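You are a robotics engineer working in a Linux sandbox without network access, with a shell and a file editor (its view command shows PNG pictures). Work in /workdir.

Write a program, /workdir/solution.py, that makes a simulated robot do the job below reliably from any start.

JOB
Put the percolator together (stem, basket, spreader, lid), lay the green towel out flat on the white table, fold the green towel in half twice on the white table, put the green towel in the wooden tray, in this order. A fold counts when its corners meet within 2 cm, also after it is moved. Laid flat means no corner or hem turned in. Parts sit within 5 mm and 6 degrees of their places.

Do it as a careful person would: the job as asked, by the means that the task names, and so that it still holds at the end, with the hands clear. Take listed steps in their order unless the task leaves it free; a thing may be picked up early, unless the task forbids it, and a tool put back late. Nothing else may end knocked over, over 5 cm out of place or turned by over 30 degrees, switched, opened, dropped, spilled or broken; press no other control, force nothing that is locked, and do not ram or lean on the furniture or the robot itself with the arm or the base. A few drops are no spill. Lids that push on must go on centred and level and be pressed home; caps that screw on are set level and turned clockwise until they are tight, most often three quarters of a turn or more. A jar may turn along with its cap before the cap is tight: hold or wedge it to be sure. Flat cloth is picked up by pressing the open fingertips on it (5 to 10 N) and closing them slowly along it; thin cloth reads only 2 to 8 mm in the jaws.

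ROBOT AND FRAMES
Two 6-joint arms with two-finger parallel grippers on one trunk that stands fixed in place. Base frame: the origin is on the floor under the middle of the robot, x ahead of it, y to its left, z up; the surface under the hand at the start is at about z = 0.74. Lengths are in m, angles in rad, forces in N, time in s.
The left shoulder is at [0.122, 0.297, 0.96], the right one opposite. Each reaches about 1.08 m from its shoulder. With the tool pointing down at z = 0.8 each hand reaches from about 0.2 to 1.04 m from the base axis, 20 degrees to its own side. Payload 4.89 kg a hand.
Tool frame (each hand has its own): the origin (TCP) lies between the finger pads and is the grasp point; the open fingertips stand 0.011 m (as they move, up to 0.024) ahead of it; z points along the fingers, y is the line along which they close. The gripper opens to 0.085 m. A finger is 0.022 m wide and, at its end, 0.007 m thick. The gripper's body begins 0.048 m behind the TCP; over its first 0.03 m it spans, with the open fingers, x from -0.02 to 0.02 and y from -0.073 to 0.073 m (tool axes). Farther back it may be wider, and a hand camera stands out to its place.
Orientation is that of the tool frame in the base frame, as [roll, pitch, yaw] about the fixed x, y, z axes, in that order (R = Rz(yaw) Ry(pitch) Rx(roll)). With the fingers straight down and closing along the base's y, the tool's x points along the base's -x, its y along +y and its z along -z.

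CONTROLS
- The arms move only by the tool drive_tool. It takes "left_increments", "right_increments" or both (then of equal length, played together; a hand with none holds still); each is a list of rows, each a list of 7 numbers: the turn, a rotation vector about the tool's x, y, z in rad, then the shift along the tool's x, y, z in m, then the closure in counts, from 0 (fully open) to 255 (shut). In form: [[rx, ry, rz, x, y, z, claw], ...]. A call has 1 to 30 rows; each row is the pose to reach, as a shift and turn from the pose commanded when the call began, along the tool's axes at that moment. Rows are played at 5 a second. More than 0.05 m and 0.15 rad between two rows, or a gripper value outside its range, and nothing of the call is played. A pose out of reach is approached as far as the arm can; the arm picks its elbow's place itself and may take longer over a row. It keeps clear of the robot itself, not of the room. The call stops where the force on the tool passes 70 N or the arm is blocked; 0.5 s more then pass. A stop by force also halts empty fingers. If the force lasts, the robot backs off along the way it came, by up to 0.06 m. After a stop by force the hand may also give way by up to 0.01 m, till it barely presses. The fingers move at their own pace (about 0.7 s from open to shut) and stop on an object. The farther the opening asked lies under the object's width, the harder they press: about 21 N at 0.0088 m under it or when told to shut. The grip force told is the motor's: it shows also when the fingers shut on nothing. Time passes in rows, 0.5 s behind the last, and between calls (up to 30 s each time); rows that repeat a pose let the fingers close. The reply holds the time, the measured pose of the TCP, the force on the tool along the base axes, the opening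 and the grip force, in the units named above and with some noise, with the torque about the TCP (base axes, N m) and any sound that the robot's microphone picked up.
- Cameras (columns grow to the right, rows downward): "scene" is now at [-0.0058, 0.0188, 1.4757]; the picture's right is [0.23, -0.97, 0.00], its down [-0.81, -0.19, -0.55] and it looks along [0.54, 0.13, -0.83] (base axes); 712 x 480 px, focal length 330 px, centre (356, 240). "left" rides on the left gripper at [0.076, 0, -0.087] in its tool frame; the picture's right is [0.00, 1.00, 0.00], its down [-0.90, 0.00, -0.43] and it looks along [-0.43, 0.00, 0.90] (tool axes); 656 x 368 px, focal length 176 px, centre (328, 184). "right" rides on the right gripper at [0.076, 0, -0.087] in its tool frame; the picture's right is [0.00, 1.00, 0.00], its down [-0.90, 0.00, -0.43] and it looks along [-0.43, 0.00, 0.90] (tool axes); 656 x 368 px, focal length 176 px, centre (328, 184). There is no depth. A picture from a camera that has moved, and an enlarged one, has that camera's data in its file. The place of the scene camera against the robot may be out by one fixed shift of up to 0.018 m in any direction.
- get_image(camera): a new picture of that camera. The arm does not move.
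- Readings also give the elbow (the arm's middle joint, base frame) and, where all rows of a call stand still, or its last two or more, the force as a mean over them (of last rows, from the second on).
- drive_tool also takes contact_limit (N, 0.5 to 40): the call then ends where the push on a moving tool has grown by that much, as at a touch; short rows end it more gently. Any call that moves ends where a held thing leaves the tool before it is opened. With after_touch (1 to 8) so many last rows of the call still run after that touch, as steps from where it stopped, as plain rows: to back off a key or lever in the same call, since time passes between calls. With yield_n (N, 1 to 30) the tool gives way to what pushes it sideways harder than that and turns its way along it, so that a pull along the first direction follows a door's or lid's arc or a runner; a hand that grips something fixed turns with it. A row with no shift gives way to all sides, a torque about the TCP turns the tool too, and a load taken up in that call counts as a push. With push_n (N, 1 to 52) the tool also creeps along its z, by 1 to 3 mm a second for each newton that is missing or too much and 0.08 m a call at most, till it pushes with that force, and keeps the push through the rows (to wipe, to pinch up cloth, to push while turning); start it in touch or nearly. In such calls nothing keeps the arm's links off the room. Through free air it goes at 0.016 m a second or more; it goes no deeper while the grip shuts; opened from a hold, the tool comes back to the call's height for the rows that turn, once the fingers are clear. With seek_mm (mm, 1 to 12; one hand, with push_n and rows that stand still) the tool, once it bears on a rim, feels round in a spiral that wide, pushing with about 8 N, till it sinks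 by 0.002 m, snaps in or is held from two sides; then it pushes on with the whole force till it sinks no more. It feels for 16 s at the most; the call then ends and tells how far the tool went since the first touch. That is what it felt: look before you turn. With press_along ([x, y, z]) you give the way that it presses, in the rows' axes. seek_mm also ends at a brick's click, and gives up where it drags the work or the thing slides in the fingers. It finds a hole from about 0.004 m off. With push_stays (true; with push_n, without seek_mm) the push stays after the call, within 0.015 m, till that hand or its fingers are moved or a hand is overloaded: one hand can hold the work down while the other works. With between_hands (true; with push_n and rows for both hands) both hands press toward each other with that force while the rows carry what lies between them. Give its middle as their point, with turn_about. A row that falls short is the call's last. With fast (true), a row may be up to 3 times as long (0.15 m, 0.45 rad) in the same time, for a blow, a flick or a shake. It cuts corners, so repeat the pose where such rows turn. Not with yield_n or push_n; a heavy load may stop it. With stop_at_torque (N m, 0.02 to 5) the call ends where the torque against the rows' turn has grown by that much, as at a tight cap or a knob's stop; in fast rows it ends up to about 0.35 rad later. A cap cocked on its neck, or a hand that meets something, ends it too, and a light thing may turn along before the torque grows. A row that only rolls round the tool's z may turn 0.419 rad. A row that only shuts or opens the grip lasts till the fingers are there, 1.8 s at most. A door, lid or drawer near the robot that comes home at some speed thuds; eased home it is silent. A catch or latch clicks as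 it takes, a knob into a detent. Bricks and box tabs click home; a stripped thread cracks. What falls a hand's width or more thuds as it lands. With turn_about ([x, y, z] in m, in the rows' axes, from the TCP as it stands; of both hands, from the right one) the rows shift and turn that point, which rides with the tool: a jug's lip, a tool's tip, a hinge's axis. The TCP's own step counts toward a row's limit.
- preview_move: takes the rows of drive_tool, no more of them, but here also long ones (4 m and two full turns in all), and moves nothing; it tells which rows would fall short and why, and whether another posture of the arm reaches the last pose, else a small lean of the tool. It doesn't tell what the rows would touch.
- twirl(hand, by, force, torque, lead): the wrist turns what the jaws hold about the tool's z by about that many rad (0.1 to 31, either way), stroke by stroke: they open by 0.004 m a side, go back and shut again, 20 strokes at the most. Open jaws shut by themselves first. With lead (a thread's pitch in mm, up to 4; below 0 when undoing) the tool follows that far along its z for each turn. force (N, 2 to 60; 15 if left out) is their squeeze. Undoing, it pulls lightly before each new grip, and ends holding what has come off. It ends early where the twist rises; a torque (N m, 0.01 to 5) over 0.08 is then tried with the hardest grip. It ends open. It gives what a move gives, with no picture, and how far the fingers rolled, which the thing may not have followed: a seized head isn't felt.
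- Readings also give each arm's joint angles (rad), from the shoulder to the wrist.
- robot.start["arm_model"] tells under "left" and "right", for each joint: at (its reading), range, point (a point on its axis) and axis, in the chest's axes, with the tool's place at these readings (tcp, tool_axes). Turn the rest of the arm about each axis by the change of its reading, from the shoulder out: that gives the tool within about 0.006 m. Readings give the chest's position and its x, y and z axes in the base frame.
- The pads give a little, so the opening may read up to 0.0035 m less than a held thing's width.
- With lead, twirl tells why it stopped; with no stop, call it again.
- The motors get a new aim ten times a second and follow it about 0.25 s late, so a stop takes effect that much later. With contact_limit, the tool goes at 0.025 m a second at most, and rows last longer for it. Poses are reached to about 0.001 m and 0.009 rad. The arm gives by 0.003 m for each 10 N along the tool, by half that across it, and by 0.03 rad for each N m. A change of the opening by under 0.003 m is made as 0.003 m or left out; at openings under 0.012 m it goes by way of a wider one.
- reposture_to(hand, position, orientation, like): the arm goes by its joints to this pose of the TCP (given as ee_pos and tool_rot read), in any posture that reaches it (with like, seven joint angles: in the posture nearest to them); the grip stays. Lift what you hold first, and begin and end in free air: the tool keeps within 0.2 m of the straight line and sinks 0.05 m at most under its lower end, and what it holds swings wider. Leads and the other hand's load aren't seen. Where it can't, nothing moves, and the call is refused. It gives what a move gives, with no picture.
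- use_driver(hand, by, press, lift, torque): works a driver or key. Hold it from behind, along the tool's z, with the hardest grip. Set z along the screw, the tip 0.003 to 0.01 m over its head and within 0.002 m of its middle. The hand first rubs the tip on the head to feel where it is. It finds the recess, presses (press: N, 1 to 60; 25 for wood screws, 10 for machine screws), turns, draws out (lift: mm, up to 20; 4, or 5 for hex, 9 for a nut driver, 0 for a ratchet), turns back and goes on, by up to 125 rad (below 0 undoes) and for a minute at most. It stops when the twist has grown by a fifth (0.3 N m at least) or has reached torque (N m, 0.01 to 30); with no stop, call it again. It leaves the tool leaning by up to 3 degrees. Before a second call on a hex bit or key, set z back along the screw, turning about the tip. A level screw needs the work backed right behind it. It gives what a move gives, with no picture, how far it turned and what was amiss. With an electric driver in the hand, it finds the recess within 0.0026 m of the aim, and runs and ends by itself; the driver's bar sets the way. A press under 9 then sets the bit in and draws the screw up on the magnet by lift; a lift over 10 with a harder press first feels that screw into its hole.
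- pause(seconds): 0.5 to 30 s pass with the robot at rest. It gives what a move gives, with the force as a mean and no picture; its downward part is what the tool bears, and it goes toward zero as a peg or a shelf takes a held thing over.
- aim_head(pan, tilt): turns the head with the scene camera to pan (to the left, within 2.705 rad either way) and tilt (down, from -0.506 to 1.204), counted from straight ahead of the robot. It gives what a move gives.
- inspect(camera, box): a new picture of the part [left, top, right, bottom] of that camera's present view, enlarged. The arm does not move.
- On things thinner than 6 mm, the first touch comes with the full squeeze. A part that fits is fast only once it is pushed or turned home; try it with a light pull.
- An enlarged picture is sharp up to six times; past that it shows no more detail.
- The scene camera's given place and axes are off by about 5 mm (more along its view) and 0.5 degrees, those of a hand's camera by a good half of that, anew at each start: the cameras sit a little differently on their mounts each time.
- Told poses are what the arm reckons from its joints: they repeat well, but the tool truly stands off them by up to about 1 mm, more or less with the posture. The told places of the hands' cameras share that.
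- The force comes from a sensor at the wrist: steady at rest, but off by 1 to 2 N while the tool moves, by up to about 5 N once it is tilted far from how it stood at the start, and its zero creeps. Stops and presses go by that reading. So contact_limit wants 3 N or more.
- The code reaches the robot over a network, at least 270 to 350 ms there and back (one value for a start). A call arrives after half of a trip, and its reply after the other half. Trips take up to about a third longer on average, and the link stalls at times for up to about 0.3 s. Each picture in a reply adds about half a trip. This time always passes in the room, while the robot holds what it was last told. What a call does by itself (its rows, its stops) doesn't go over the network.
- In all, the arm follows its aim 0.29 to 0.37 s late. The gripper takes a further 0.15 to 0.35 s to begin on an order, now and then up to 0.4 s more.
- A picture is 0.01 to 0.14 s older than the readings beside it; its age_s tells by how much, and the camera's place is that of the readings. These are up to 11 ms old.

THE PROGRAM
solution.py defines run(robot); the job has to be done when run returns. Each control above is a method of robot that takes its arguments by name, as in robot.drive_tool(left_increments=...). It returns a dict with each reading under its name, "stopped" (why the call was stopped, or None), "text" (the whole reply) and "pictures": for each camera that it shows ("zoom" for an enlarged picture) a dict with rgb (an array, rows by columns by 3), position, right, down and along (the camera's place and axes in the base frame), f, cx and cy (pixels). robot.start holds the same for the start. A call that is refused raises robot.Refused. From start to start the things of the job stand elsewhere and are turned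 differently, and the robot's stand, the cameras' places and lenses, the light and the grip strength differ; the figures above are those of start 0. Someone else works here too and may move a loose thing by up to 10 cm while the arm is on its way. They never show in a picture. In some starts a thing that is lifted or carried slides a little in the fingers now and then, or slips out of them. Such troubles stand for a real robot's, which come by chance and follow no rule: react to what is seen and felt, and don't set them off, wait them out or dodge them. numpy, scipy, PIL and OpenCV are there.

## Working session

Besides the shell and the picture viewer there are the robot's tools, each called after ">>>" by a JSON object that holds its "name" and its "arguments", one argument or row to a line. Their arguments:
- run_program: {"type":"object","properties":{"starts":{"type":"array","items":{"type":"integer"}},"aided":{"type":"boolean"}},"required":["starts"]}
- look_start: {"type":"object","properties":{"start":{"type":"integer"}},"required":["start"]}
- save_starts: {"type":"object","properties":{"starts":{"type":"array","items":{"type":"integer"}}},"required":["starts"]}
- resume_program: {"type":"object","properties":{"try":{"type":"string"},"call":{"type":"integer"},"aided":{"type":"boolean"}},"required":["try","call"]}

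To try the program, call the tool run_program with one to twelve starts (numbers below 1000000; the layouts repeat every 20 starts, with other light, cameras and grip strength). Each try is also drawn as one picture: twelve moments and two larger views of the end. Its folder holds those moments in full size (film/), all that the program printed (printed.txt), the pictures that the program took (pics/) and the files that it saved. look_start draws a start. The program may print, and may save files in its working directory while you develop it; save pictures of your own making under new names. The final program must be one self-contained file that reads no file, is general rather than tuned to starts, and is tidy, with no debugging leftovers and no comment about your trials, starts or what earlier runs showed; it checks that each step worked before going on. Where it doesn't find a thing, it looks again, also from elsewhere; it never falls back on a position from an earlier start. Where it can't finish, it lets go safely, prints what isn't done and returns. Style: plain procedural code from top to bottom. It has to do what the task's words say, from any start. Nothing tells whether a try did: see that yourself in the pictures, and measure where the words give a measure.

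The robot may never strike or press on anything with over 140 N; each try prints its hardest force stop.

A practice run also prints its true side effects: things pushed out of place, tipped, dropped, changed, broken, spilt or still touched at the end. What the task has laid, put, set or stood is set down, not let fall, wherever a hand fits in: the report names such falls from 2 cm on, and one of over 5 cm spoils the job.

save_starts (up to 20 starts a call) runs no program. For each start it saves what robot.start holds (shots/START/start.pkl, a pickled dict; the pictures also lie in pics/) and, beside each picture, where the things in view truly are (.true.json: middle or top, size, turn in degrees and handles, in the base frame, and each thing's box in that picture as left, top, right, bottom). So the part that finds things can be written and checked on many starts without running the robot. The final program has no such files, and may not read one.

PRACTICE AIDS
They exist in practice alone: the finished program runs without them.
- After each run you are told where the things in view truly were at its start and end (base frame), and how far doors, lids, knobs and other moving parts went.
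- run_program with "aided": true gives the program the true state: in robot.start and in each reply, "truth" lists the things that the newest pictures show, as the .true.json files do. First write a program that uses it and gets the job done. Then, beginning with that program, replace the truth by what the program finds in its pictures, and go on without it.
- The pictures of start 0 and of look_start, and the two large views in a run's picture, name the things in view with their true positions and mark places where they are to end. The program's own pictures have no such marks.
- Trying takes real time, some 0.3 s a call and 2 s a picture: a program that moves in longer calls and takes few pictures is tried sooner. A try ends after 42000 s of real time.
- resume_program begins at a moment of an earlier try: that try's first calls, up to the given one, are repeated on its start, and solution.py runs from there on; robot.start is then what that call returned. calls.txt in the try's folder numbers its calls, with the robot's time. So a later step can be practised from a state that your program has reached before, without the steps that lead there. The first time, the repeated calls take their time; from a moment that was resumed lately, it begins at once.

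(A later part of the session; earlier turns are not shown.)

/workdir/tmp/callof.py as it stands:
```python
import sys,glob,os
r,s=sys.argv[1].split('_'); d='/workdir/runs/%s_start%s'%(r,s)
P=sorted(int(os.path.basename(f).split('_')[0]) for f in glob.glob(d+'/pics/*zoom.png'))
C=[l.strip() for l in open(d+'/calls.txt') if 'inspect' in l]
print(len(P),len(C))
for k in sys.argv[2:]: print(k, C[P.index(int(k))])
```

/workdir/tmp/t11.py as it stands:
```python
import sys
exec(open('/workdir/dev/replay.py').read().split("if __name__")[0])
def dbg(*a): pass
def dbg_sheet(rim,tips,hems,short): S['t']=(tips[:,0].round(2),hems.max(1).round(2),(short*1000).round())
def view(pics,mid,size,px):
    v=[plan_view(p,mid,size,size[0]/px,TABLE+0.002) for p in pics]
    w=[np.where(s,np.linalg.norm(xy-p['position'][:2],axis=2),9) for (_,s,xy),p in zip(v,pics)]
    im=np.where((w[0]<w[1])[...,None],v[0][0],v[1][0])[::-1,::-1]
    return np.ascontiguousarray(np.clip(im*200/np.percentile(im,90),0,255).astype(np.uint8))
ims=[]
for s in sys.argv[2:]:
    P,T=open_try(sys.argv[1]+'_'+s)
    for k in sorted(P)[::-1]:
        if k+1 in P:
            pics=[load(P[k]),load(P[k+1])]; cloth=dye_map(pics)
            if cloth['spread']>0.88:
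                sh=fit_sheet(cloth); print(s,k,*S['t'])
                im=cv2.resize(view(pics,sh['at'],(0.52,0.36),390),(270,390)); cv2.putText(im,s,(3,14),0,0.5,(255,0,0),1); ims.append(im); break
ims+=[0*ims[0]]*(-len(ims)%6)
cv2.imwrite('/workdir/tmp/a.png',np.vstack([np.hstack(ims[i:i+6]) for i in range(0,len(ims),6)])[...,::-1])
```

>>> {"name": "run_program", "arguments": {
  "starts": [260,261,262,263,264,265,266,267,268,269,270,272]
}}

```text
start 260: the program ran to its end; ended at 888 s after 357 calls; force stops 0; side effects: none; picture: runs/118_start260/film.png
truly, at the start (base frame, m): pump stem middle [0.611, 0.65, 0.811], turned 152.0 degrees; coffee basket middle [0.445, 0.648, 0.769], turned 88.0 degrees; spreader disc middle [0.333, 0.6, 0.757], turned -102.0 degrees; percolator lid middle [0.339, 0.403, 0.765], turned -118.0 degrees; green towel middle [0.541, 0.255, 0.757], its own corners [[0.518, 0.381, 0.741], [0.453, 0.284, 0.741], [0.621, 0.194, 0.741], [0.587, 0.373, 0.741]], 31% lying open; white table top [0.675, 0.145, 0.74], turned -90.0 degrees; linen tray top [0.554, -0.25, 0.745], turned -73.0 degrees; percolator pot middle [0.546, 0.485, 0.814], turned -90.0 degrees; draining board middle [0.475, 0.545, 0.744], turned -90.0 degrees; wooden tray middle [0.554, -0.25, 0.754], turned -73.0 degrees
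truly, at the end (base frame, m): pump stem middle [0.535, 0.484, 0.815], turned 156.0 degrees; coffee basket middle [0.534, 0.484, 0.833], turned 89.0 degrees; spreader disc middle [0.535, 0.484, 0.861], turned -89.0 degrees; percolator lid middle [0.534, 0.485, 0.89], turned -117.0 degrees; green towel middle [0.555, -0.248, 0.749], its own corners [[0.431, -0.219, 0.754], [0.429, -0.216, 0.752], [0.427, -0.222, 0.749], [0.429, -0.225, 0.747]], 26% lying open; white table top [0.675, 0.145, 0.74], turned -90.0 degrees; linen tray top [0.554, -0.25, 0.745], turned -73.0 degrees; percolator pot middle [0.546, 0.485, 0.814], turned -90.0 degrees; draining board middle [0.475, 0.545, 0.744], turned -90.0 degrees; wooden tray middle [0.554, -0.25, 0.754], turned -73.0 degrees
The job is done.

start 261: the program ran to its end; ended at 868 s after 334 calls; force stops 0; side effects: none; picture: runs/118_start261/film.png
truly, at the start (base frame, m): pump stem middle [0.67, 0.492, 0.808], turned -123.0 degrees; coffee basket middle [0.478, 0.463, 0.769], turned -90.0 degrees; spreader disc middle [0.357, 0.5, 0.757], turned -170.0 degrees; percolator lid middle [0.368, 0.299, 0.767], turned -168.0 degrees; green towel middle [0.541, 0.105, 0.757], its own corners [[0.517, 0.232, 0.741], [0.453, 0.134, 0.741], [0.621, 0.044, 0.741], [0.587, 0.223, 0.741]], 31% lying open; white table top [0.675, -0.005, 0.74], turned -90.0 degrees; linen tray top [0.532, -0.443, 0.745], turned -90.0 degrees; percolator pot middle [0.546, 0.335, 0.814], turned -90.0 degrees; draining board middle [0.475, 0.395, 0.744], turned -90.0 degrees
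truly, at the end (base frame, m): pump stem middle [0.536, 0.336, 0.815], turned -125.0 degrees; coffee basket middle [0.536, 0.336, 0.833], turned -91.0 degrees; spreader disc middle [0.536, 0.335, 0.861], turned -171.0 degrees; percolator lid middle [0.536, 0.335, 0.89], turned -168.0 degrees; green towel middle [0.538, -0.439, 0.749], its own corners [[0.434, -0.369, 0.756], [0.432, -0.364, 0.751], [0.43, -0.367, 0.748], [0.43, -0.371, 0.746]], 26% lying open; white table top [0.675, -0.005, 0.74], turned -90.0 degrees; linen tray top [0.532, -0.443, 0.745], turned -90.0 degrees; percolator pot middle [0.547, 0.336, 0.814], turned -91.0 degrees; draining board middle [0.475, 0.395, 0.744], turned -90.0 degrees; wooden tray middle [0.532, -0.443, 0.754], turned -90.0 degrees
The job is done.

start 262: the program ran to its end; ended at 874 s after 356 calls; force stops 0; side effects: none; picture: runs/118_start262/film.png
truly, at the start (base frame, m): pump stem middle [0.648, 0.604, 0.811], turned -35.0 degrees; coffee basket middle [0.478, 0.563, 0.769], turned -90.0 degrees; spreader disc middle [0.361, 0.549, 0.757], turned 91.0 degrees; percolator lid middle [0.33, 0.403, 0.767], turned 21.0 degrees; green towel middle [0.541, 0.205, 0.757], its own corners [[0.518, 0.331, 0.741], [0.453, 0.234, 0.741], [0.621, 0.144, 0.741], [0.587, 0.323, 0.741]], 31% lying open; white table top [0.675, 0.095, 0.74], turned -90.0 degrees; linen tray top [0.498, -0.316, 0.745], turned -84.0 degrees; percolator pot middle [0.546, 0.435, 0.814], turned -90.0 degrees; draining board middle [0.475, 0.495, 0.744], turned -90.0 degrees; wooden tray middle [0.498, -0.316, 0.754], turned -84.0 degrees
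truly, at the end (base frame, m): pump stem middle [0.536, 0.436, 0.815], turned -55.0 degrees; coffee basket middle [0.535, 0.436, 0.833], turned -90.0 degrees; spreader disc middle [0.536, 0.436, 0.861], turned 91.0 degrees; percolator lid middle [0.536, 0.435, 0.89], turned 21.0 degrees; green towel middle [0.499, -0.316, 0.749], its own corners [[0.378, -0.273, 0.752], [0.376, -0.268, 0.749], [0.378, -0.268, 0.748], [0.38, -0.27, 0.746]], 26% lying open; white table top [0.675, 0.095, 0.74], turned -90.0 degrees; linen tray top [0.498, -0.316, 0.745], turned -84.0 degrees; percolator pot middle [0.547, 0.435, 0.814], turned -90.0 degrees; draining board middle [0.475, 0.495, 0.744], turned -90.0 degrees; wooden tray middle [0.498, -0.316, 0.754], turned -84.0 degrees
The job is done.

start 263: the program ran to its end; ended at 823 s after 334 calls; force stops 0; side effects: none; picture: runs/118_start263/film.png
truly, at the start (base frame, m): pump stem middle [0.713, 0.704, 0.811], turned 17.0 degrees; coffee basket middle [0.579, 0.681, 0.769], turned -165.0 degrees; spreader disc middle [0.425, 0.707, 0.757], turned 50.0 degrees; percolator lid middle [0.468, 0.497, 0.767], turned 98.0 degrees; green towel middle [0.641, 0.305, 0.757], its own corners [[0.618, 0.431, 0.741], [0.553, 0.334, 0.741], [0.721, 0.244, 0.741], [0.687, 0.423, 0.741]], 31% lying open; white table top [0.775, 0.195, 0.74], turned -90.0 degrees; linen tray top [0.643, -0.222, 0.745], turned -116.0 degrees; percolator pot middle [0.646, 0.535, 0.814], turned -90.0 degrees; draining board middle [0.575, 0.595, 0.744], turned -90.0 degrees
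truly, at the end (base frame, m): pump stem middle [0.635, 0.533, 0.815], turned 16.0 degrees; coffee basket middle [0.635, 0.533, 0.833], turned -166.0 degrees; spreader disc middle [0.635, 0.532, 0.861], turned 44.0 degrees; percolator lid middle [0.636, 0.535, 0.89], turned 98.0 degrees; green towel middle [0.649, -0.219, 0.749], its own corners [[0.573, -0.116, 0.756], [0.576, -0.114, 0.757], [0.575, -0.112, 0.747], [0.573, -0.116, 0.746]], 26% lying open; white table top [0.775, 0.195, 0.74], turned -90.0 degrees; linen tray top [0.643, -0.222, 0.745], turned -116.0 degrees; percolator pot middle [0.646, 0.535, 0.814], turned -90.0 degrees; draining board middle [0.575, 0.595, 0.744], turned -90.0 degrees; wooden tray middle [0.643, -0.222, 0.754], turned -116.0 degrees
The job is done.

start 264: the program ran to its end; ended at 826 s after 336 calls; force stops 0; side effects: none; picture: runs/118_start264/film.png
truly, at the start (base frame, m): pump stem middle [0.718, 0.541, 0.811], turned 51.0 degrees; coffee basket middle [0.571, 0.498, 0.769], turned 19.0 degrees; spreader disc middle [0.436, 0.52, 0.757], turned -17.0 degrees; percolator lid middle [0.458, 0.327, 0.767], turned -175.0 degrees; green towel middle [0.641, 0.155, 0.757], its own corners [[0.618, 0.281, 0.741], [0.553, 0.184, 0.741], [0.721, 0.094, 0.741], [0.687, 0.273, 0.741]], 31% lying open; white table top [0.775, 0.045, 0.74], turned -90.0 degrees; linen tray top [0.597, -0.373, 0.745], turned -79.0 degrees; percolator pot middle [0.646, 0.385, 0.814], turned -90.0 degrees; draining board middle [0.575, 0.445, 0.744], turned -90.0 degrees
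truly, at the end (base frame, m): pump stem middle [0.635, 0.385, 0.815], turned 50.0 degrees; coffee basket middle [0.634, 0.385, 0.833], turned 19.0 degrees; spreader disc middle [0.635, 0.384, 0.861], turned -13.0 degrees; percolator lid middle [0.635, 0.385, 0.89], turned -175.0 degrees; green towel middle [0.602, -0.369, 0.749], its own corners [[0.482, -0.325, 0.752], [0.481, -0.321, 0.751], [0.478, -0.323, 0.748], [0.483, -0.328, 0.746]], 26% lying open; white table top [0.775, 0.045, 0.74], turned -90.0 degrees; linen tray top [0.597, -0.373, 0.745], turned -79.0 degrees; percolator pot middle [0.646, 0.385, 0.814], turned -90.0 degrees; draining board middle [0.575, 0.445, 0.744], turned -90.0 degrees; wooden tray middle [0.597, -0.373, 0.754], turned -79.0 degrees
The job is done.

start 265: the program ran to its end; ended at 817 s after 333 calls; force stops 0; side effects: none; picture: runs/118_start265/film.png
truly, at the start (base frame, m): pump stem middle [0.697, 0.583, 0.811], turned 142.0 degrees; coffee basket middle [0.515, 0.569, 0.769], turned 16.0 degrees; spreader disc middle [0.402, 0.571, 0.757], turned 89.0 degrees; percolator lid middle [0.387, 0.401, 0.767], turned -47.0 degrees; green towel middle [0.591, 0.205, 0.757], its own corners [[0.568, 0.331, 0.741], [0.503, 0.234, 0.741], [0.671, 0.144, 0.741], [0.637, 0.323, 0.741]], 31% lying open; white table top [0.725, 0.095, 0.74], turned -90.0 degrees; linen tray top [0.601, -0.329, 0.745], turned -82.0 degrees; percolator pot middle [0.596, 0.435, 0.814], turned -90.0 degrees; draining board middle [0.525, 0.495, 0.744], turned -90.0 degrees
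truly, at the end (base frame, m): pump stem middle [0.585, 0.435, 0.815], turned 140.0 degrees; coffee basket middle [0.585, 0.435, 0.833], turned 15.0 degrees; spreader disc middle [0.585, 0.434, 0.861], turned 89.0 degrees; percolator lid middle [0.585, 0.435, 0.89], turned -47.0 degrees; green towel middle [0.605, -0.326, 0.749], its own corners [[0.489, -0.273, 0.755], [0.49, -0.269, 0.748], [0.487, -0.274, 0.748], [0.488, -0.276, 0.746]], 26% lying open; white table top [0.725, 0.095, 0.74], turned -90.0 degrees; linen tray top [0.601, -0.329, 0.745], turned -82.0 degrees; percolator pot middle [0.596, 0.435, 0.814], turned -90.0 degrees; draining board middle [0.525, 0.495, 0.744], turned -90.0 degrees; wooden tray middle [0.601, -0.329, 0.754], turned -82.0 degrees
The job is done.

start 266: the program ran to its end; ended at 843 s after 336 calls; force stops 0; side effects: none; picture: runs/118_start266/film.png
truly, at the start (base frame, m): pump stem middle [0.697, 0.618, 0.811], turned -133.0 degrees; coffee basket middle [0.531, 0.682, 0.767], turned 149.0 degrees; spreader disc middle [0.409, 0.672, 0.757], turned -102.0 degrees; percolator lid middle [0.372, 0.437, 0.765], turned -134.0 degrees; green towel middle [0.591, 0.255, 0.757], its own corners [[0.568, 0.381, 0.741], [0.503, 0.284, 0.741], [0.671, 0.194, 0.741], [0.637, 0.373, 0.741]], 31% lying open; white table top [0.725, 0.145, 0.74], turned -90.0 degrees; linen tray top [0.528, -0.253, 0.745], turned -115.0 degrees; percolator pot middle [0.596, 0.485, 0.814], turned -90.0 degrees; draining board middle [0.525, 0.545, 0.744], turned -90.0 degrees
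truly, at the end (base frame, m): pump stem middle [0.585, 0.484, 0.815], turned -134.0 degrees; coffee basket middle [0.585, 0.484, 0.833], turned 149.0 degrees; spreader disc middle [0.585, 0.484, 0.861], turned -88.0 degrees; percolator lid middle [0.585, 0.485, 0.89], turned -134.0 degrees; green towel middle [0.534, -0.251, 0.749], its own corners [[0.458, -0.146, 0.751], [0.459, -0.144, 0.749], [0.456, -0.147, 0.748], [0.456, -0.151, 0.746]], 26% lying open; white table top [0.725, 0.145, 0.74], turned -90.0 degrees; linen tray top [0.528, -0.253, 0.745], turned -115.0 degrees; percolator pot middle [0.596, 0.485, 0.814], turned -90.0 degrees; draining board middle [0.525, 0.545, 0.744], turned -90.0 degrees; wooden tray middle [0.528, -0.253, 0.754], turned -115.0 degrees
The job is done.

start 267: the program ran to its end; ended at 896 s after 352 calls; force stops 0; side effects: none; picture: runs/118_start267/film.png
truly, at the start (base frame, m): pump stem middle [0.618, 0.629, 0.811], turned 64.0 degrees; coffee basket middle [0.478, 0.613, 0.769], turned -90.0 degrees; spreader disc middle [0.349, 0.668, 0.757], turned 135.0 degrees; percolator lid middle [0.344, 0.436, 0.767], turned 95.0 degrees; green towel middle [0.541, 0.255, 0.757], its own corners [[0.518, 0.381, 0.741], [0.453, 0.284, 0.741], [0.621, 0.194, 0.741], [0.587, 0.373, 0.741]], 31% lying open; white table top [0.675, 0.145, 0.74], turned -90.0 degrees; linen tray top [0.503, -0.29, 0.745], turned -83.0 degrees; percolator pot middle [0.546, 0.485, 0.814], turned -90.0 degrees; draining board middle [0.475, 0.545, 0.744], turned -90.0 degrees; wooden tray middle [0.503, -0.29, 0.754], turned -83.0 degrees
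truly, at the end (base frame, m): pump stem middle [0.535, 0.483, 0.815], turned 64.0 degrees; coffee basket middle [0.534, 0.483, 0.833], turned -90.0 degrees; spreader disc middle [0.535, 0.483, 0.861], turned 135.0 degrees; percolator lid middle [0.536, 0.484, 0.89], turned 95.0 degrees; green towel middle [0.508, -0.288, 0.749], its own corners [[0.39, -0.239, 0.755], [0.388, -0.236, 0.749], [0.386, -0.239, 0.748], [0.389, -0.241, 0.746]], 26% lying open; white table top [0.675, 0.145, 0.74], turned -90.0 degrees; linen tray top [0.503, -0.29, 0.745], turned -83.0 degrees; percolator pot middle [0.546, 0.485, 0.814], turned -90.0 degrees; draining board middle [0.475, 0.545, 0.744], turned -90.0 degrees; wooden tray middle [0.503, -0.29, 0.754], turned -83.0 degrees
The job is done.

start 268: the program ran to its end; ended at 2523 s after 915 calls; force stops 0; side effects: none; picture: runs/118_start268/film.png
truly, at the start (base frame, m): pump stem middle [0.787, 0.689, 0.811], turned 74.0 degrees; coffee basket middle [0.643, 0.685, 0.769], turned 94.0 degrees; spreader disc middle [0.496, 0.708, 0.757], turned -25.0 degrees; percolator lid middle [0.466, 0.507, 0.767], turned -52.0 degrees; green towel middle [0.691, 0.305, 0.757], its own corners [[0.668, 0.431, 0.741], [0.603, 0.334, 0.741], [0.771, 0.244, 0.741], [0.737, 0.423, 0.741]], 31% lying open; white table top [0.825, 0.195, 0.74], turned -90.0 degrees; linen tray top [0.609, -0.187, 0.745], turned -79.0 degrees; percolator pot middle [0.696, 0.535, 0.814], turned -90.0 degrees; draining board middle [0.625, 0.595, 0.744], turned -90.0 degrees
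truly, at the end (base frame, m): pump stem middle [0.685, 0.533, 0.815], turned 86.0 degrees; coffee basket middle [0.685, 0.534, 0.833], turned 89.0 degrees; spreader disc middle [0.686, 0.533, 0.861], turned -25.0 degrees; percolator lid middle [0.686, 0.534, 0.89], turned -47.0 degrees; green towel middle [0.618, -0.187, 0.75], its own corners [[0.497, -0.141, 0.747], [0.499, -0.141, 0.746], [0.491, -0.15, 0.753], [0.505, -0.136, 0.759]], 26% lying open; white table top [0.825, 0.195, 0.74], turned -90.0 degrees; linen tray top [0.609, -0.187, 0.745], turned -79.0 degrees; percolator pot middle [0.696, 0.533, 0.814], turned -91.0 degrees; draining board middle [0.625, 0.595, 0.744], turned -90.0 degrees; wooden tray middle [0.609, -0.187, 0.754], turned -79.0 degrees
The job is done.

start 269: the program ran to its end; ended at 1301 s after 484 calls; force stops 0; side effects: none; picture: runs/118_start269/film.png
truly, at the start (base frame, m): pump stem middle [0.684, 0.534, 0.811], turned 102.0 degrees; coffee basket middle [0.578, 0.513, 0.769], turned -90.0 degrees; spreader disc middle [0.442, 0.568, 0.757], turned -47.0 degrees; percolator lid middle [0.447, 0.302, 0.765], turned 103.0 degrees; green towel middle [0.641, 0.155, 0.757], its own corners [[0.618, 0.281, 0.741], [0.553, 0.184, 0.741], [0.721, 0.094, 0.741], [0.687, 0.273, 0.741]], 31% lying open; white table top [0.775, 0.045, 0.74], turned -90.0 degrees; linen tray top [0.638, -0.388, 0.745], turned -91.0 degrees; percolator pot middle [0.646, 0.385, 0.814], turned -90.0 degrees; draining board middle [0.575, 0.445, 0.744], turned -90.0 degrees; wooden tray middle [0.638, -0.388, 0.754], turned -91.0 degrees
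truly, at the end (base frame, m): pump stem middle [0.635, 0.383, 0.815], turned 103.0 degrees; coffee basket middle [0.634, 0.384, 0.833], turned -90.0 degrees; spreader disc middle [0.635, 0.382, 0.861], turned -46.0 degrees; percolator lid middle [0.635, 0.384, 0.89], turned 103.0 degrees; green towel middle [0.645, -0.394, 0.749], its own corners [[0.539, -0.322, 0.747], [0.535, -0.326, 0.747], [0.538, -0.325, 0.755], [0.541, -0.319, 0.755]], 26% lying open; white table top [0.775, 0.045, 0.74], turned -90.0 degrees; linen tray top [0.638, -0.388, 0.745], turned -91.0 degrees; percolator pot middle [0.646, 0.384, 0.814], turned -90.0 degrees; draining board middle [0.575, 0.445, 0.744], turned -90.0 degrees; wooden tray middle [0.638, -0.388, 0.754], turned -91.0 degrees
The job is done.

start 270: the program ran to its end; ended at 1711 s after 631 calls; force stops 0; side effects: none; picture: runs/118_start270/film.png
truly, at the start (base frame, m): pump stem middle [0.718, 0.567, 0.811], turned -101.0 degrees; coffee basket middle [0.578, 0.563, 0.769], turned -90.0 degrees; spreader disc middle [0.438, 0.585, 0.757], turned 61.0 degrees; percolator lid middle [0.47, 0.433, 0.767], turned -90.0 degrees; green towel middle [0.641, 0.205, 0.757], its own corners [[0.618, 0.331, 0.741], [0.553, 0.234, 0.741], [0.721, 0.144, 0.741], [0.687, 0.323, 0.741]], 31% lying open; white table top [0.775, 0.095, 0.74], turned -90.0 degrees; linen tray top [0.68, -0.302, 0.745], turned -114.0 degrees; percolator pot middle [0.646, 0.435, 0.814], turned -90.0 degrees; draining board middle [0.575, 0.495, 0.744], turned -90.0 degrees
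truly, at the end (base frame, m): pump stem middle [0.634, 0.434, 0.815], turned -102.0 degrees; coffee basket middle [0.634, 0.435, 0.833], turned -90.0 degrees; spreader disc middle [0.634, 0.434, 0.861], turned 60.0 degrees; percolator lid middle [0.635, 0.435, 0.89], turned -93.0 degrees; green towel middle [0.682, -0.306, 0.749], its own corners [[0.61, -0.201, 0.746], [0.608, -0.198, 0.747], [0.616, -0.195, 0.751], [0.612, -0.204, 0.754]], 26% lying open; white table top [0.775, 0.095, 0.74], turned -90.0 degrees; linen tray top [0.68, -0.302, 0.745], turned -114.0 degrees; percolator pot middle [0.646, 0.435, 0.814], turned -90.0 degrees; draining board middle [0.575, 0.495, 0.744], turned -90.0 degrees; wooden tray middle [0.68, -0.302, 0.754], turned -114.0 degrees
The job is done.

start 272: the program ran to its end; ended at 2760 s after 1002 calls; force stops 0; side effects: none; picture: runs/118_start272/film.png
truly, at the start (base frame, m): pump stem middle [0.611, 0.521, 0.811], turned 158.0 degrees; coffee basket middle [0.482, 0.582, 0.767], turned 79.0 degrees; spreader disc middle [0.314, 0.514, 0.757], turned -69.0 degrees; percolator lid middle [0.376, 0.305, 0.765], turned -97.0 degrees; green towel middle [0.541, 0.155, 0.757], its own corners [[0.518, 0.281, 0.741], [0.453, 0.184, 0.741], [0.621, 0.094, 0.741], [0.587, 0.273, 0.741]], 31% lying open; white table top [0.675, 0.045, 0.74], turned -90.0 degrees; linen tray top [0.484, -0.353, 0.745], turned -97.0 degrees; percolator pot middle [0.546, 0.385, 0.814], turned -90.0 degrees; draining board middle [0.475, 0.445, 0.744], turned -90.0 degrees
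truly, at the end (base frame, m): pump stem middle [0.535, 0.384, 0.815], turned 158.0 degrees; coffee basket middle [0.535, 0.384, 0.833], turned 80.0 degrees; spreader disc middle [0.536, 0.384, 0.861], turned -75.0 degrees; percolator lid middle [0.536, 0.385, 0.89], turned -97.0 degrees; green towel middle [0.488, -0.353, 0.751], its own corners [[0.387, -0.271, 0.755], [0.39, -0.274, 0.757], [0.387, -0.276, 0.746], [0.389, -0.272, 0.752]], 25% lying open; white table top [0.675, 0.045, 0.74], turned -90.0 degrees; linen tray top [0.484, -0.353, 0.745], turned -97.0 degrees; percolator pot middle [0.546, 0.385, 0.814], turned -90.0 degrees; draining board middle [0.475, 0.445, 0.744], turned -90.0 degrees; wooden tray middle [0.484, -0.353, 0.754], turned -97.0 degrees
The job is done.
```

```bash
cd /workdir; python3 - <<'EOF'
import numpy as np
C={260:[[0.431,-0.219,0.754],[0.429,-0.216,0.752],[0.427,-0.222,0.749],[0.429,-0.225,0.747]],261:[[0.434,-0.369,0.756],[0.432,-0.364,0.751],[0.43,-0.367,0.748],[0.43,-0.371,0.746]],262:[[0.378,-0.273,0.752],[0.376,-0.268,0.749],[0.378,-0.268,0.748],[0.38,-0.27,0.746]],263:[[0.573,-0.116,0.756],[0.576,-0.114,0.757],[0.575,-0.112,0.747],[0.573,-0.116,0.746]],264:[[0.482,-0.325,0.752],[0.481,-0.321,0.751],[0.478,-0.323,0.748],[0.483,-0.328,0.746]],265:[[0.489,-0.273,0.755],[0.49,-0.269,0.748],[0.487,-0.274,0.748],[0.488,-0.276,0.746]],266:[[0.458,-0.146,0.751],[0.459,-0.144,0.749],[0.456,-0.147,0.748],[0.456,-0.151,0.746]],267:[[0.39,-0.239,0.755],[0.388,-0.236,0.749],[0.386,-0.239,0.748],[0.389,-0.241,0.746]],268:[[0.497,-0.141,0.747],[0.499,-0.141,0.746],[0.491,-0.15,0.753],[0.505,-0.136,0.759]],269:[[0.539,-0.322,0.747],[0.535,-0.326,0.747],[0.538,-0.325,0.755],[0.541,-0.319,0.755]],270:[[0.61,-0.201,0.746],[0.608,-0.198,0.747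],[0.616,-0.195,0.751],[0.612,-0.204,0.754]],272:[[0.387,-0.271,0.755],[0.39,-0.274,0.757],[0.387,-0.276,0.746],[0.389,-0.272,0.752]]}
for k,c in C.items():
    c=np.array(c); print(k,[round(1000*np.linalg.norm(c[i]-c[j]),1) for i in range(4) for j in range(i+1,4)])
EOF
python3 tmp/t11.py 118 260 261 262 263 264 265 266 267 268 269 270 272; cp tmp/a.png tmp/b.png;  COLS=8 PX=200 python3 dev/replay.py 118_268 0.56 | grep -v "near hem\|LOOK" | sed 's/c0:[0-9]* z-740//g' | cut -c1-120
```

```text
260 [np.float64(4.1), np.float64(7.1), np.float64(9.4), np.float64(7.0), np.float64(10.3), np.float64(4.1)]
261 [np.float64(7.3), np.float64(9.2), np.float64(11.0), np.float64(4.7), np.float64(8.8), np.float64(4.5)]
262 [np.float64(6.2), np.float64(6.4), np.float64(7.0), np.float64(2.2), np.float64(5.4), np.float64(3.5)]
263 [np.float64(3.7), np.float64(10.0), np.float64(10.0), np.float64(10.2), np.float64(11.6), np.float64(4.6)]
264 [np.float64(4.2), np.float64(6.0), np.float64(6.8), np.float64(4.7), np.float64(8.8), np.float64(7.3)]
265 [np.float64(8.1), np.float64(7.3), np.float64(9.5), np.float64(5.8), np.float64(7.5), np.float64(3.0)]
266 [np.float64(3.0), np.float64(3.7), np.float64(7.3), np.float64(4.4), np.float64(8.2), np.float64(4.5)]
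267 [np.float64(7.0), np.float64(8.1), np.float64(9.3), np.float64(3.7), np.float64(5.9), np.float64(4.1)]
268 [np.float64(2.2), np.float64(12.4), np.float64(15.3), np.float64(13.9), np.float64(15.2), np.float64(20.7)]
269 [np.float64(5.7), np.float64(8.6), np.float64(8.8), np.float64(8.6), np.float64(12.2), np.float64(6.7)]
270 [np.float64(3.7), np.float64(9.8), np.float64(8.8), np.float64(9.4), np.float64(10.0), np.float64(10.3)]
272 [np.float64(4.7), np.float64(10.3), np.float64(3.7), np.float64(11.6), np.float64(5.5), np.float64(7.5)]
260 280 [0.02 0.04 0.02 0.01] [0.05 0.09 0.06 0.04] [ 8. 10. 16.  6.]
261 257 [0.02 0.12 0.19 0.01] [0.04 0.18 0.19 0.05] [ 5.  8. 11.  3.]
262 280 [0.   0.09 0.02 0.  ] [0.05 0.11 0.04 0.03] [ 8. 11.  4. 12.]
263 254 [0.02 0.13 0.03 0.1 ] [0.07 0.13 0.04 0.06] [ 7. 14.  9.  8.]
264 255 [0.02 0.12 0.01 0.04] [0.04 0.09 0.05 0.05] [12. 12.  8. 10.]
265 255 [0.   0.05 0.03 0.03] [0.02 0.06 0.04 0.02] [12. 12. 11. 12.]
266 260 [0.01 0.03 0.02 0.05] [0.04 0.1  0.07 0.04] [ 5. 20.  4. 16.]
267 274 [0.   0.01 0.05 0.04] [0.03 0.08 0.07 0.05] [13. 13.  4. 12.]
268 865 [0.05 0.12 0.   0.08] [0.1  0.1  0.02 0.1 ] [24. 14.  9. 22.]
269 418 [0.02 0.02 0.02 0.11] [0.06 0.07 0.07 0.21] [11. 15.  9. 15.]
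270 570 [0.18 0.2  0.11 0.  ] [0.16 0.26 0.05 0.07] [ 8. 10.  9. -2.]
272 952 [0.15 0.   0.03 0.06] [0.1  0.03 0.07 0.15] [11.  8.  4.  6.]
  pack #0 [216. 226. 173. 184.] fill 0.963
  pack #0 [195. 464. 114. 206.] fill 0.968
  sheet  b0.08 h0.08 s16 |  b0.05 h0.09 s23 |  b0.07 h0.05 s 9 |  b0.00 h0.04 s12 | None None
  sheet  b0.12 h0.06 s13 |  b0.05 h0.11 s21 |  b0.17 h0.10 s 8 |  b0.00 h0.04 s12 | None None
  pack #0 [293. 296. 266. 255.] fill 0.933
  pack #0 [296. 292. 225. 222.] fill 0.973
  pack #0 [296. 292. 224. 226.] fill 0.971
  pack #0 [302. 294. 223. 223.] fill 0.970
  pack #0 [228. 228. 174. 161.] fill 0.943
  pack #0 [227. 225. 151. 144.] fill 0.956
  pack #0 [233. 228. 151. 148.] fill 0.952
  pack #0 [232. 226. 150. 147.] fill 0.953
  pack #0 [234. 228. 152. 148.] fill 0.949
  pack #0 [221. 195. 153. 132.] fill 1.030
  pack #0 [226. 197. 153. 133.] fill 0.974
  pack #0 [162. 194. 153. 148.] fill 0.964
  pack #0 [194. 166. 150. 155.] fill 0.943
  pack #0 [216. 245. 144. 180.] fill 0.894
  pack #0 [194. 247. 156. 181.] fill 0.913
  sheet  b0.07 h0.10 s22 |  b0.05 h0.05 s14 |  b0.01 h0.06 s 7 |  b0.79 h0.40 s15 | None None
  sheet  b0.05 h0.07 s17 |  b0.03 h0.02 s12 |  b0.01 h0.03 s15 |  b0.13 h0.13 s24 | None None
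  sheet  b0.05 h0.10 s23 |  b0.12 h0.10 s14 |  b0.00 h0.02 s 8 |  b0.08 h0.10 s21 | None None
  pack #0 [293. 294. 264. 248.] fill 0.930
  pack #0 [291. 288. 223. 206.] fill 0.994
  pack #0 [291. 288. 222. 206.] fill 0.994
  pack #0 [294. 292. 210. 222.] fill 0.979
  pack #0 [227. 226. 166. 150.] fill 0.953
  pack #0 [226. 225. 152. 149.] fill 0.932
  pack #0 [228. 225. 152. 149.] fill 0.939
  pack #0 [232. 232. 146. 141.] fill 0.951
```

View /workdir/tmp/b.png

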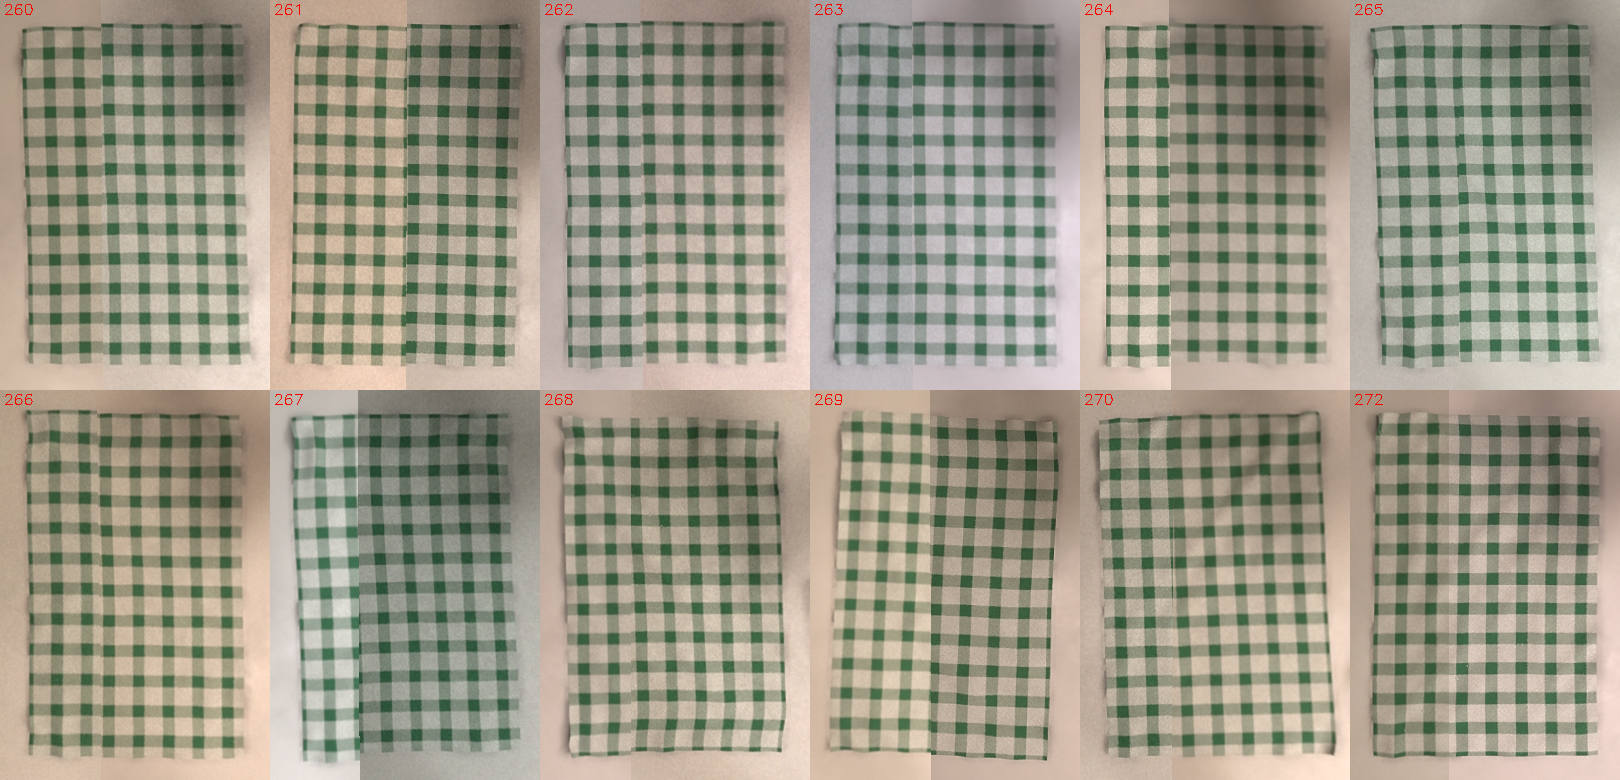

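View /workdir/tmp/a.png

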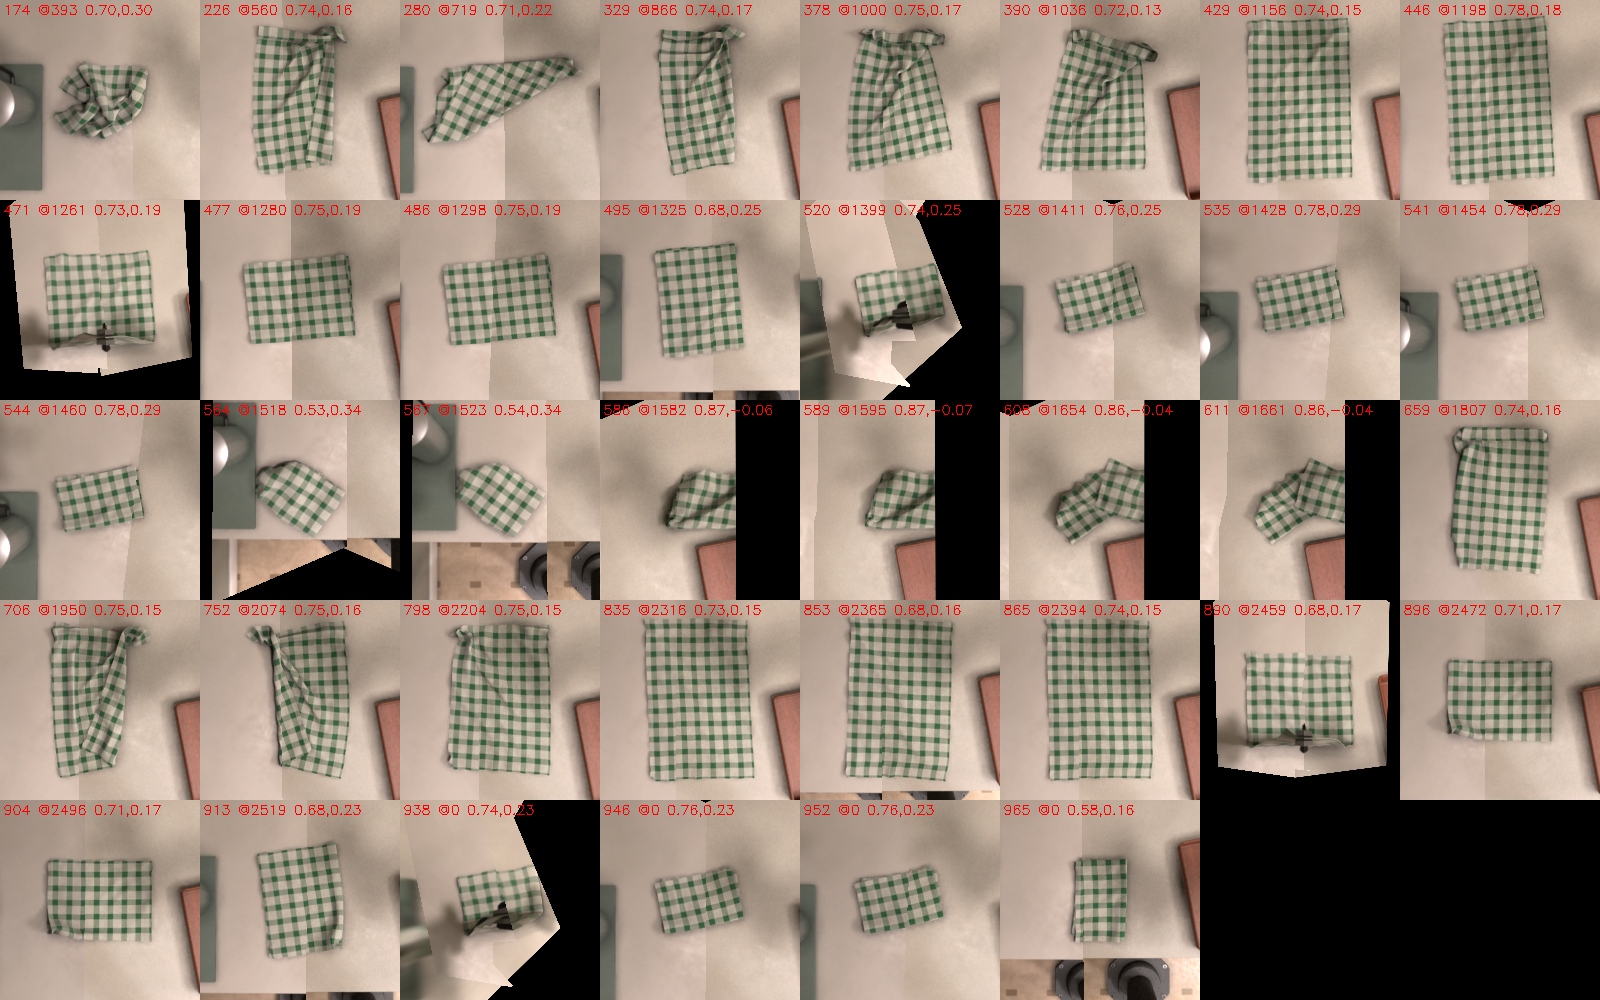

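```bash
cd /workdir && COLS=9 PX=177 python3 dev/replay.py 118_272 0.56 | grep -v "near hem\|LOOK\|pack" | sed 's/c0:[0-9]* z-740//g' | cut -c1-120; cp tmp/a.png tmp/b.png; COLS=9 PX=177 python3 dev/replay.py 118_270 0.56 | grep -v "near hem\|LOOK\|pack" | sed 's/c0:[0-9]* z-740//g' | cut -c1-120; cp tmp/a.png tmp/c.png; COLS=9 PX=177 python3 dev/replay.py 118_269 0.56 >/dev/null; python3 -c "
import cv2,numpy as np
cv2.imwrite('tmp/a.png',np.vstack([cv2.imread('tmp/%s.png'%k) for k in 'ca']))"; grep -n "def push_along" -A32 src/e_cloth_moves.py; grep -n "def between" -A8 src/*.py; python3 tmp/callof.py 118_268 535 541 544; sed -n 474,492p runs/118_start268/calls.txt | tr '\n' ';'
```

```text
  sheet  b0.02 h0.08 s10 |  b0.02 h0.13 s 5 |  b0.04 h0.09 s 7 |  b0.04 h0.07 s 2 | None None
  sheet  b0.01 h0.08 s 8 |  b0.03 h0.11 s 5 |  b0.04 h0.09 s 7 |  b0.04 h0.07 s 2 | None None
  sheet  b0.11 h0.50 s20 |  b0.91 h0.64 s18 |  b0.00 h0.05 s 1 |  b0.06 h0.14 s 5 | None None
  sheet  b0.09 h0.53 s19 |  b0.91 h0.65 s19 |  b0.01 h0.06 s 3 |  b0.08 h0.13 s 5 | None None
  sheet  b0.86 h0.49 s17 |  b0.02 h0.09 s 3 |  b0.17 h0.08 s 2 |  b0.01 h0.23 s15 | None None
  sheet  b0.11 h0.16 s 8 |  b0.02 h0.07 s 4 |  b0.12 h0.06 s 3 |  b0.00 h0.07 s12 | None None
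  sheet  b0.08 h0.07 s11 |  b0.00 h0.03 s12 |  b0.02 h0.09 s 5 |  b0.06 h0.17 s 5 | None None
  sheet  b0.18 h0.11 s 7 |  b0.00 h0.03 s10 |  b0.02 h0.08 s 6 |  b0.04 h0.20 s 4 | None None
  sheet  b0.15 h0.10 s10 |  b0.00 h0.03 s 8 |  b0.03 h0.07 s 4 |  b0.06 h0.15 s 5 | None None
  sheet  b0.02 h0.07 s16 |  b0.10 h0.20 s13 |  b0.12 h0.14 s38 |  b0.88 h0.50 s11 | None None
  sheet  b0.02 h0.05 s13 |  b0.11 h0.09 s 6 |  b0.01 h0.04 s12 |  b0.41 h0.18 s 6 | None None
  sheet  b0.02 h0.06 s 9 |  b0.11 h0.08 s 6 |  b0.01 h0.07 s13 |  b0.82 h0.41 s 7 | None None
  sheet  b0.32 h0.20 s12 |  b0.00 h0.13 s 8 |  b0.67 h0.31 s11 |  b0.06 h0.19 s 6 | None None
  sheet  b0.32 h0.20 s 9 |  b0.00 h0.08 s 6 |  b0.44 h0.19 s10 |  b0.02 h0.20 s 4 | None None
  sheet  b0.09 h0.41 s40 |  b0.97 h0.92 s33 |  b0.10 h0.09 s25 |  b0.00 h0.07 s-2 | None None
  sheet  b0.16 h0.19 s17 |  b0.78 h0.70 s12 |  b0.00 h0.02 s 8 |  b0.00 h0.08 s 0 | None None
  sheet  b0.18 h0.16 s 8 |  b0.20 h0.26 s 9 |  b0.11 h0.05 s 9 |  b0.00 h0.07 s-1 | None None
237:def push_along(keys, width):
238-    """Presses the fingertips lightly on the cloth and takes it along through these poses. True if they got there."""
239-    if min(margin(key) for key in keys) < 0 or not bring({h: at_height(q, TABLE + 0.08) for h, q in keys[0].items()}, width):
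240-        return False
241-    move({h: shifted(q, 0.005 * UP) for h, q in keys[0].items()}, step=0.02)
242-    push = press(list(keys[0]), 4.5)
243-    arrived = follow([{h: at_height(q, here(h)[2]) for h, q in key.items()} for key in keys[1:]], step=0.015, turn=0.08, hold=1, push_n=push)
244-    move({h: shifted(here(h), 0.06 * UP) for h in keys[0]})
245-    return arrived
246-
247-
248-def slide(box, stops, keep_in, lead=0.0):
249-    """Slides flat cloth through these stops under the fingertips of both hands, which stand about this far ahead of its middle. True if it got there."""
250-    path, options = between(np.array([[*box['at'], box['turn']], *stops])), []
251-    ahead = lead * heading(bearing(path[-1] - path[0]) - box['turn']) * [1, 0]
252-    for middle in np.mgrid[-0.12:0.13:0.03, -0.09:0.1:0.03].reshape(2, -1).T:
253-        for half in (r * heading(a) for r in (0.08, 0.1, 0.13, 0.16) for a in np.arange(16) * np.pi / 8):
254-            if np.all(np.abs(middle) + np.abs(half) < box['size'] / 2 - keep_in):
255-                options += [(1.5 * apart(middle, ahead) - np.linalg.norm(half) + 0.01 * abs(yaw), middle, half, yaw) for yaw in (0, -QUARTER)]
256-    best, level = (np.inf,), (path[:, 2].min() + path[:, 2].max()) / 2
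257-    for cost, middle, half, yaw in sorted(options, key=lambda o: o[0]):
258-        keys = [{h: pose(placed(middle + SIDE[h] * half, stop), TABLE + SHUT + 0.001, stop[2] - level + SIDE[h] * yaw) for h in HANDS} for stop in path]
259-        for key in keys[-1:] + keys[::3] + keys[1::3] + keys[2::3]:
260-            if cost < best[0]:
261-                cost += 30 * max(0, 0.015 - margin(key), *(0.03 - inset(S['table'], q[:2]) for q in key.values())) + 5 * max(0, 0.08 + key['right'][1] - key['left'][1])
262-        best = min(best, (cost, keys), key=lambda b: b[0])
263-    cost, keys = best
264-    dbg('  slide', cost, path[0], *stops, 'hands', *[keys[0][h][:4] for h in HANDS])
265-    return push_along(keys, 0.0)
266-
267-
268-def shift(box, at, turn, keep_in):
269-    """Slides flat cloth to a place and turn, turning it where it has room. Gives its rectangle, or None."""
src/e_cloth_moves.py:231:def between(stops):
src/e_cloth_moves.py-232-    """A way through these stops, [x, y, turn] each, in short steps."""
src/e_cloth_moves.py-233-    steps = [np.linspace(a, b, math.ceil(max(apart(a[:2], b[:2]) / 0.06, abs(a[2] - b[2]) / 0.16, 0.1)) + 1)[1:] for a, b in zip(stops, stops[1:])]
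src/e_cloth_moves.py-234-    return np.concatenate([stops[:1], *steps])
src/e_cloth_moves.py-235-
src/e_cloth_moves.py-236-
src/e_cloth_moves.py-237-def push_along(keys, width):
src/e_cloth_moves.py-238-    """Presses the fingertips lightly on the cloth and takes it along through these poses. True if they got there."""
src/e_cloth_moves.py-239-    if min(margin(key) for key in keys) < 0 or not bring({h: at_height(q, TABLE + 0.08) for h, q in keys[0].items()}, width):
157 157
535 477 1280.1 s inspect
541 483 1296.0 s inspect
544 486 1298.7 s inspect
474 1272.3 s drive_tool;475 1273.7 s drive_tool;476 1279.8 s drive_tool;477 1280.1 s inspect;478 1280.6 s inspect;479 1286.4 s drive_tool;480 1290.0 s drive_tool;481 1290.3 s inspect;482 1295.6 s drive_tool;483 1296.0 s inspect;484 1296.5 s inspect;485 1298.3 s drive_tool;486 1298.7 s inspect;487 1299.2 s inspect;488 1305.5 s drive_tool;489 1308.7 s drive_tool;490 1310.5 s drive_tool;491 1312.5 s drive_tool;492 1315.1 s drive_tool;
```

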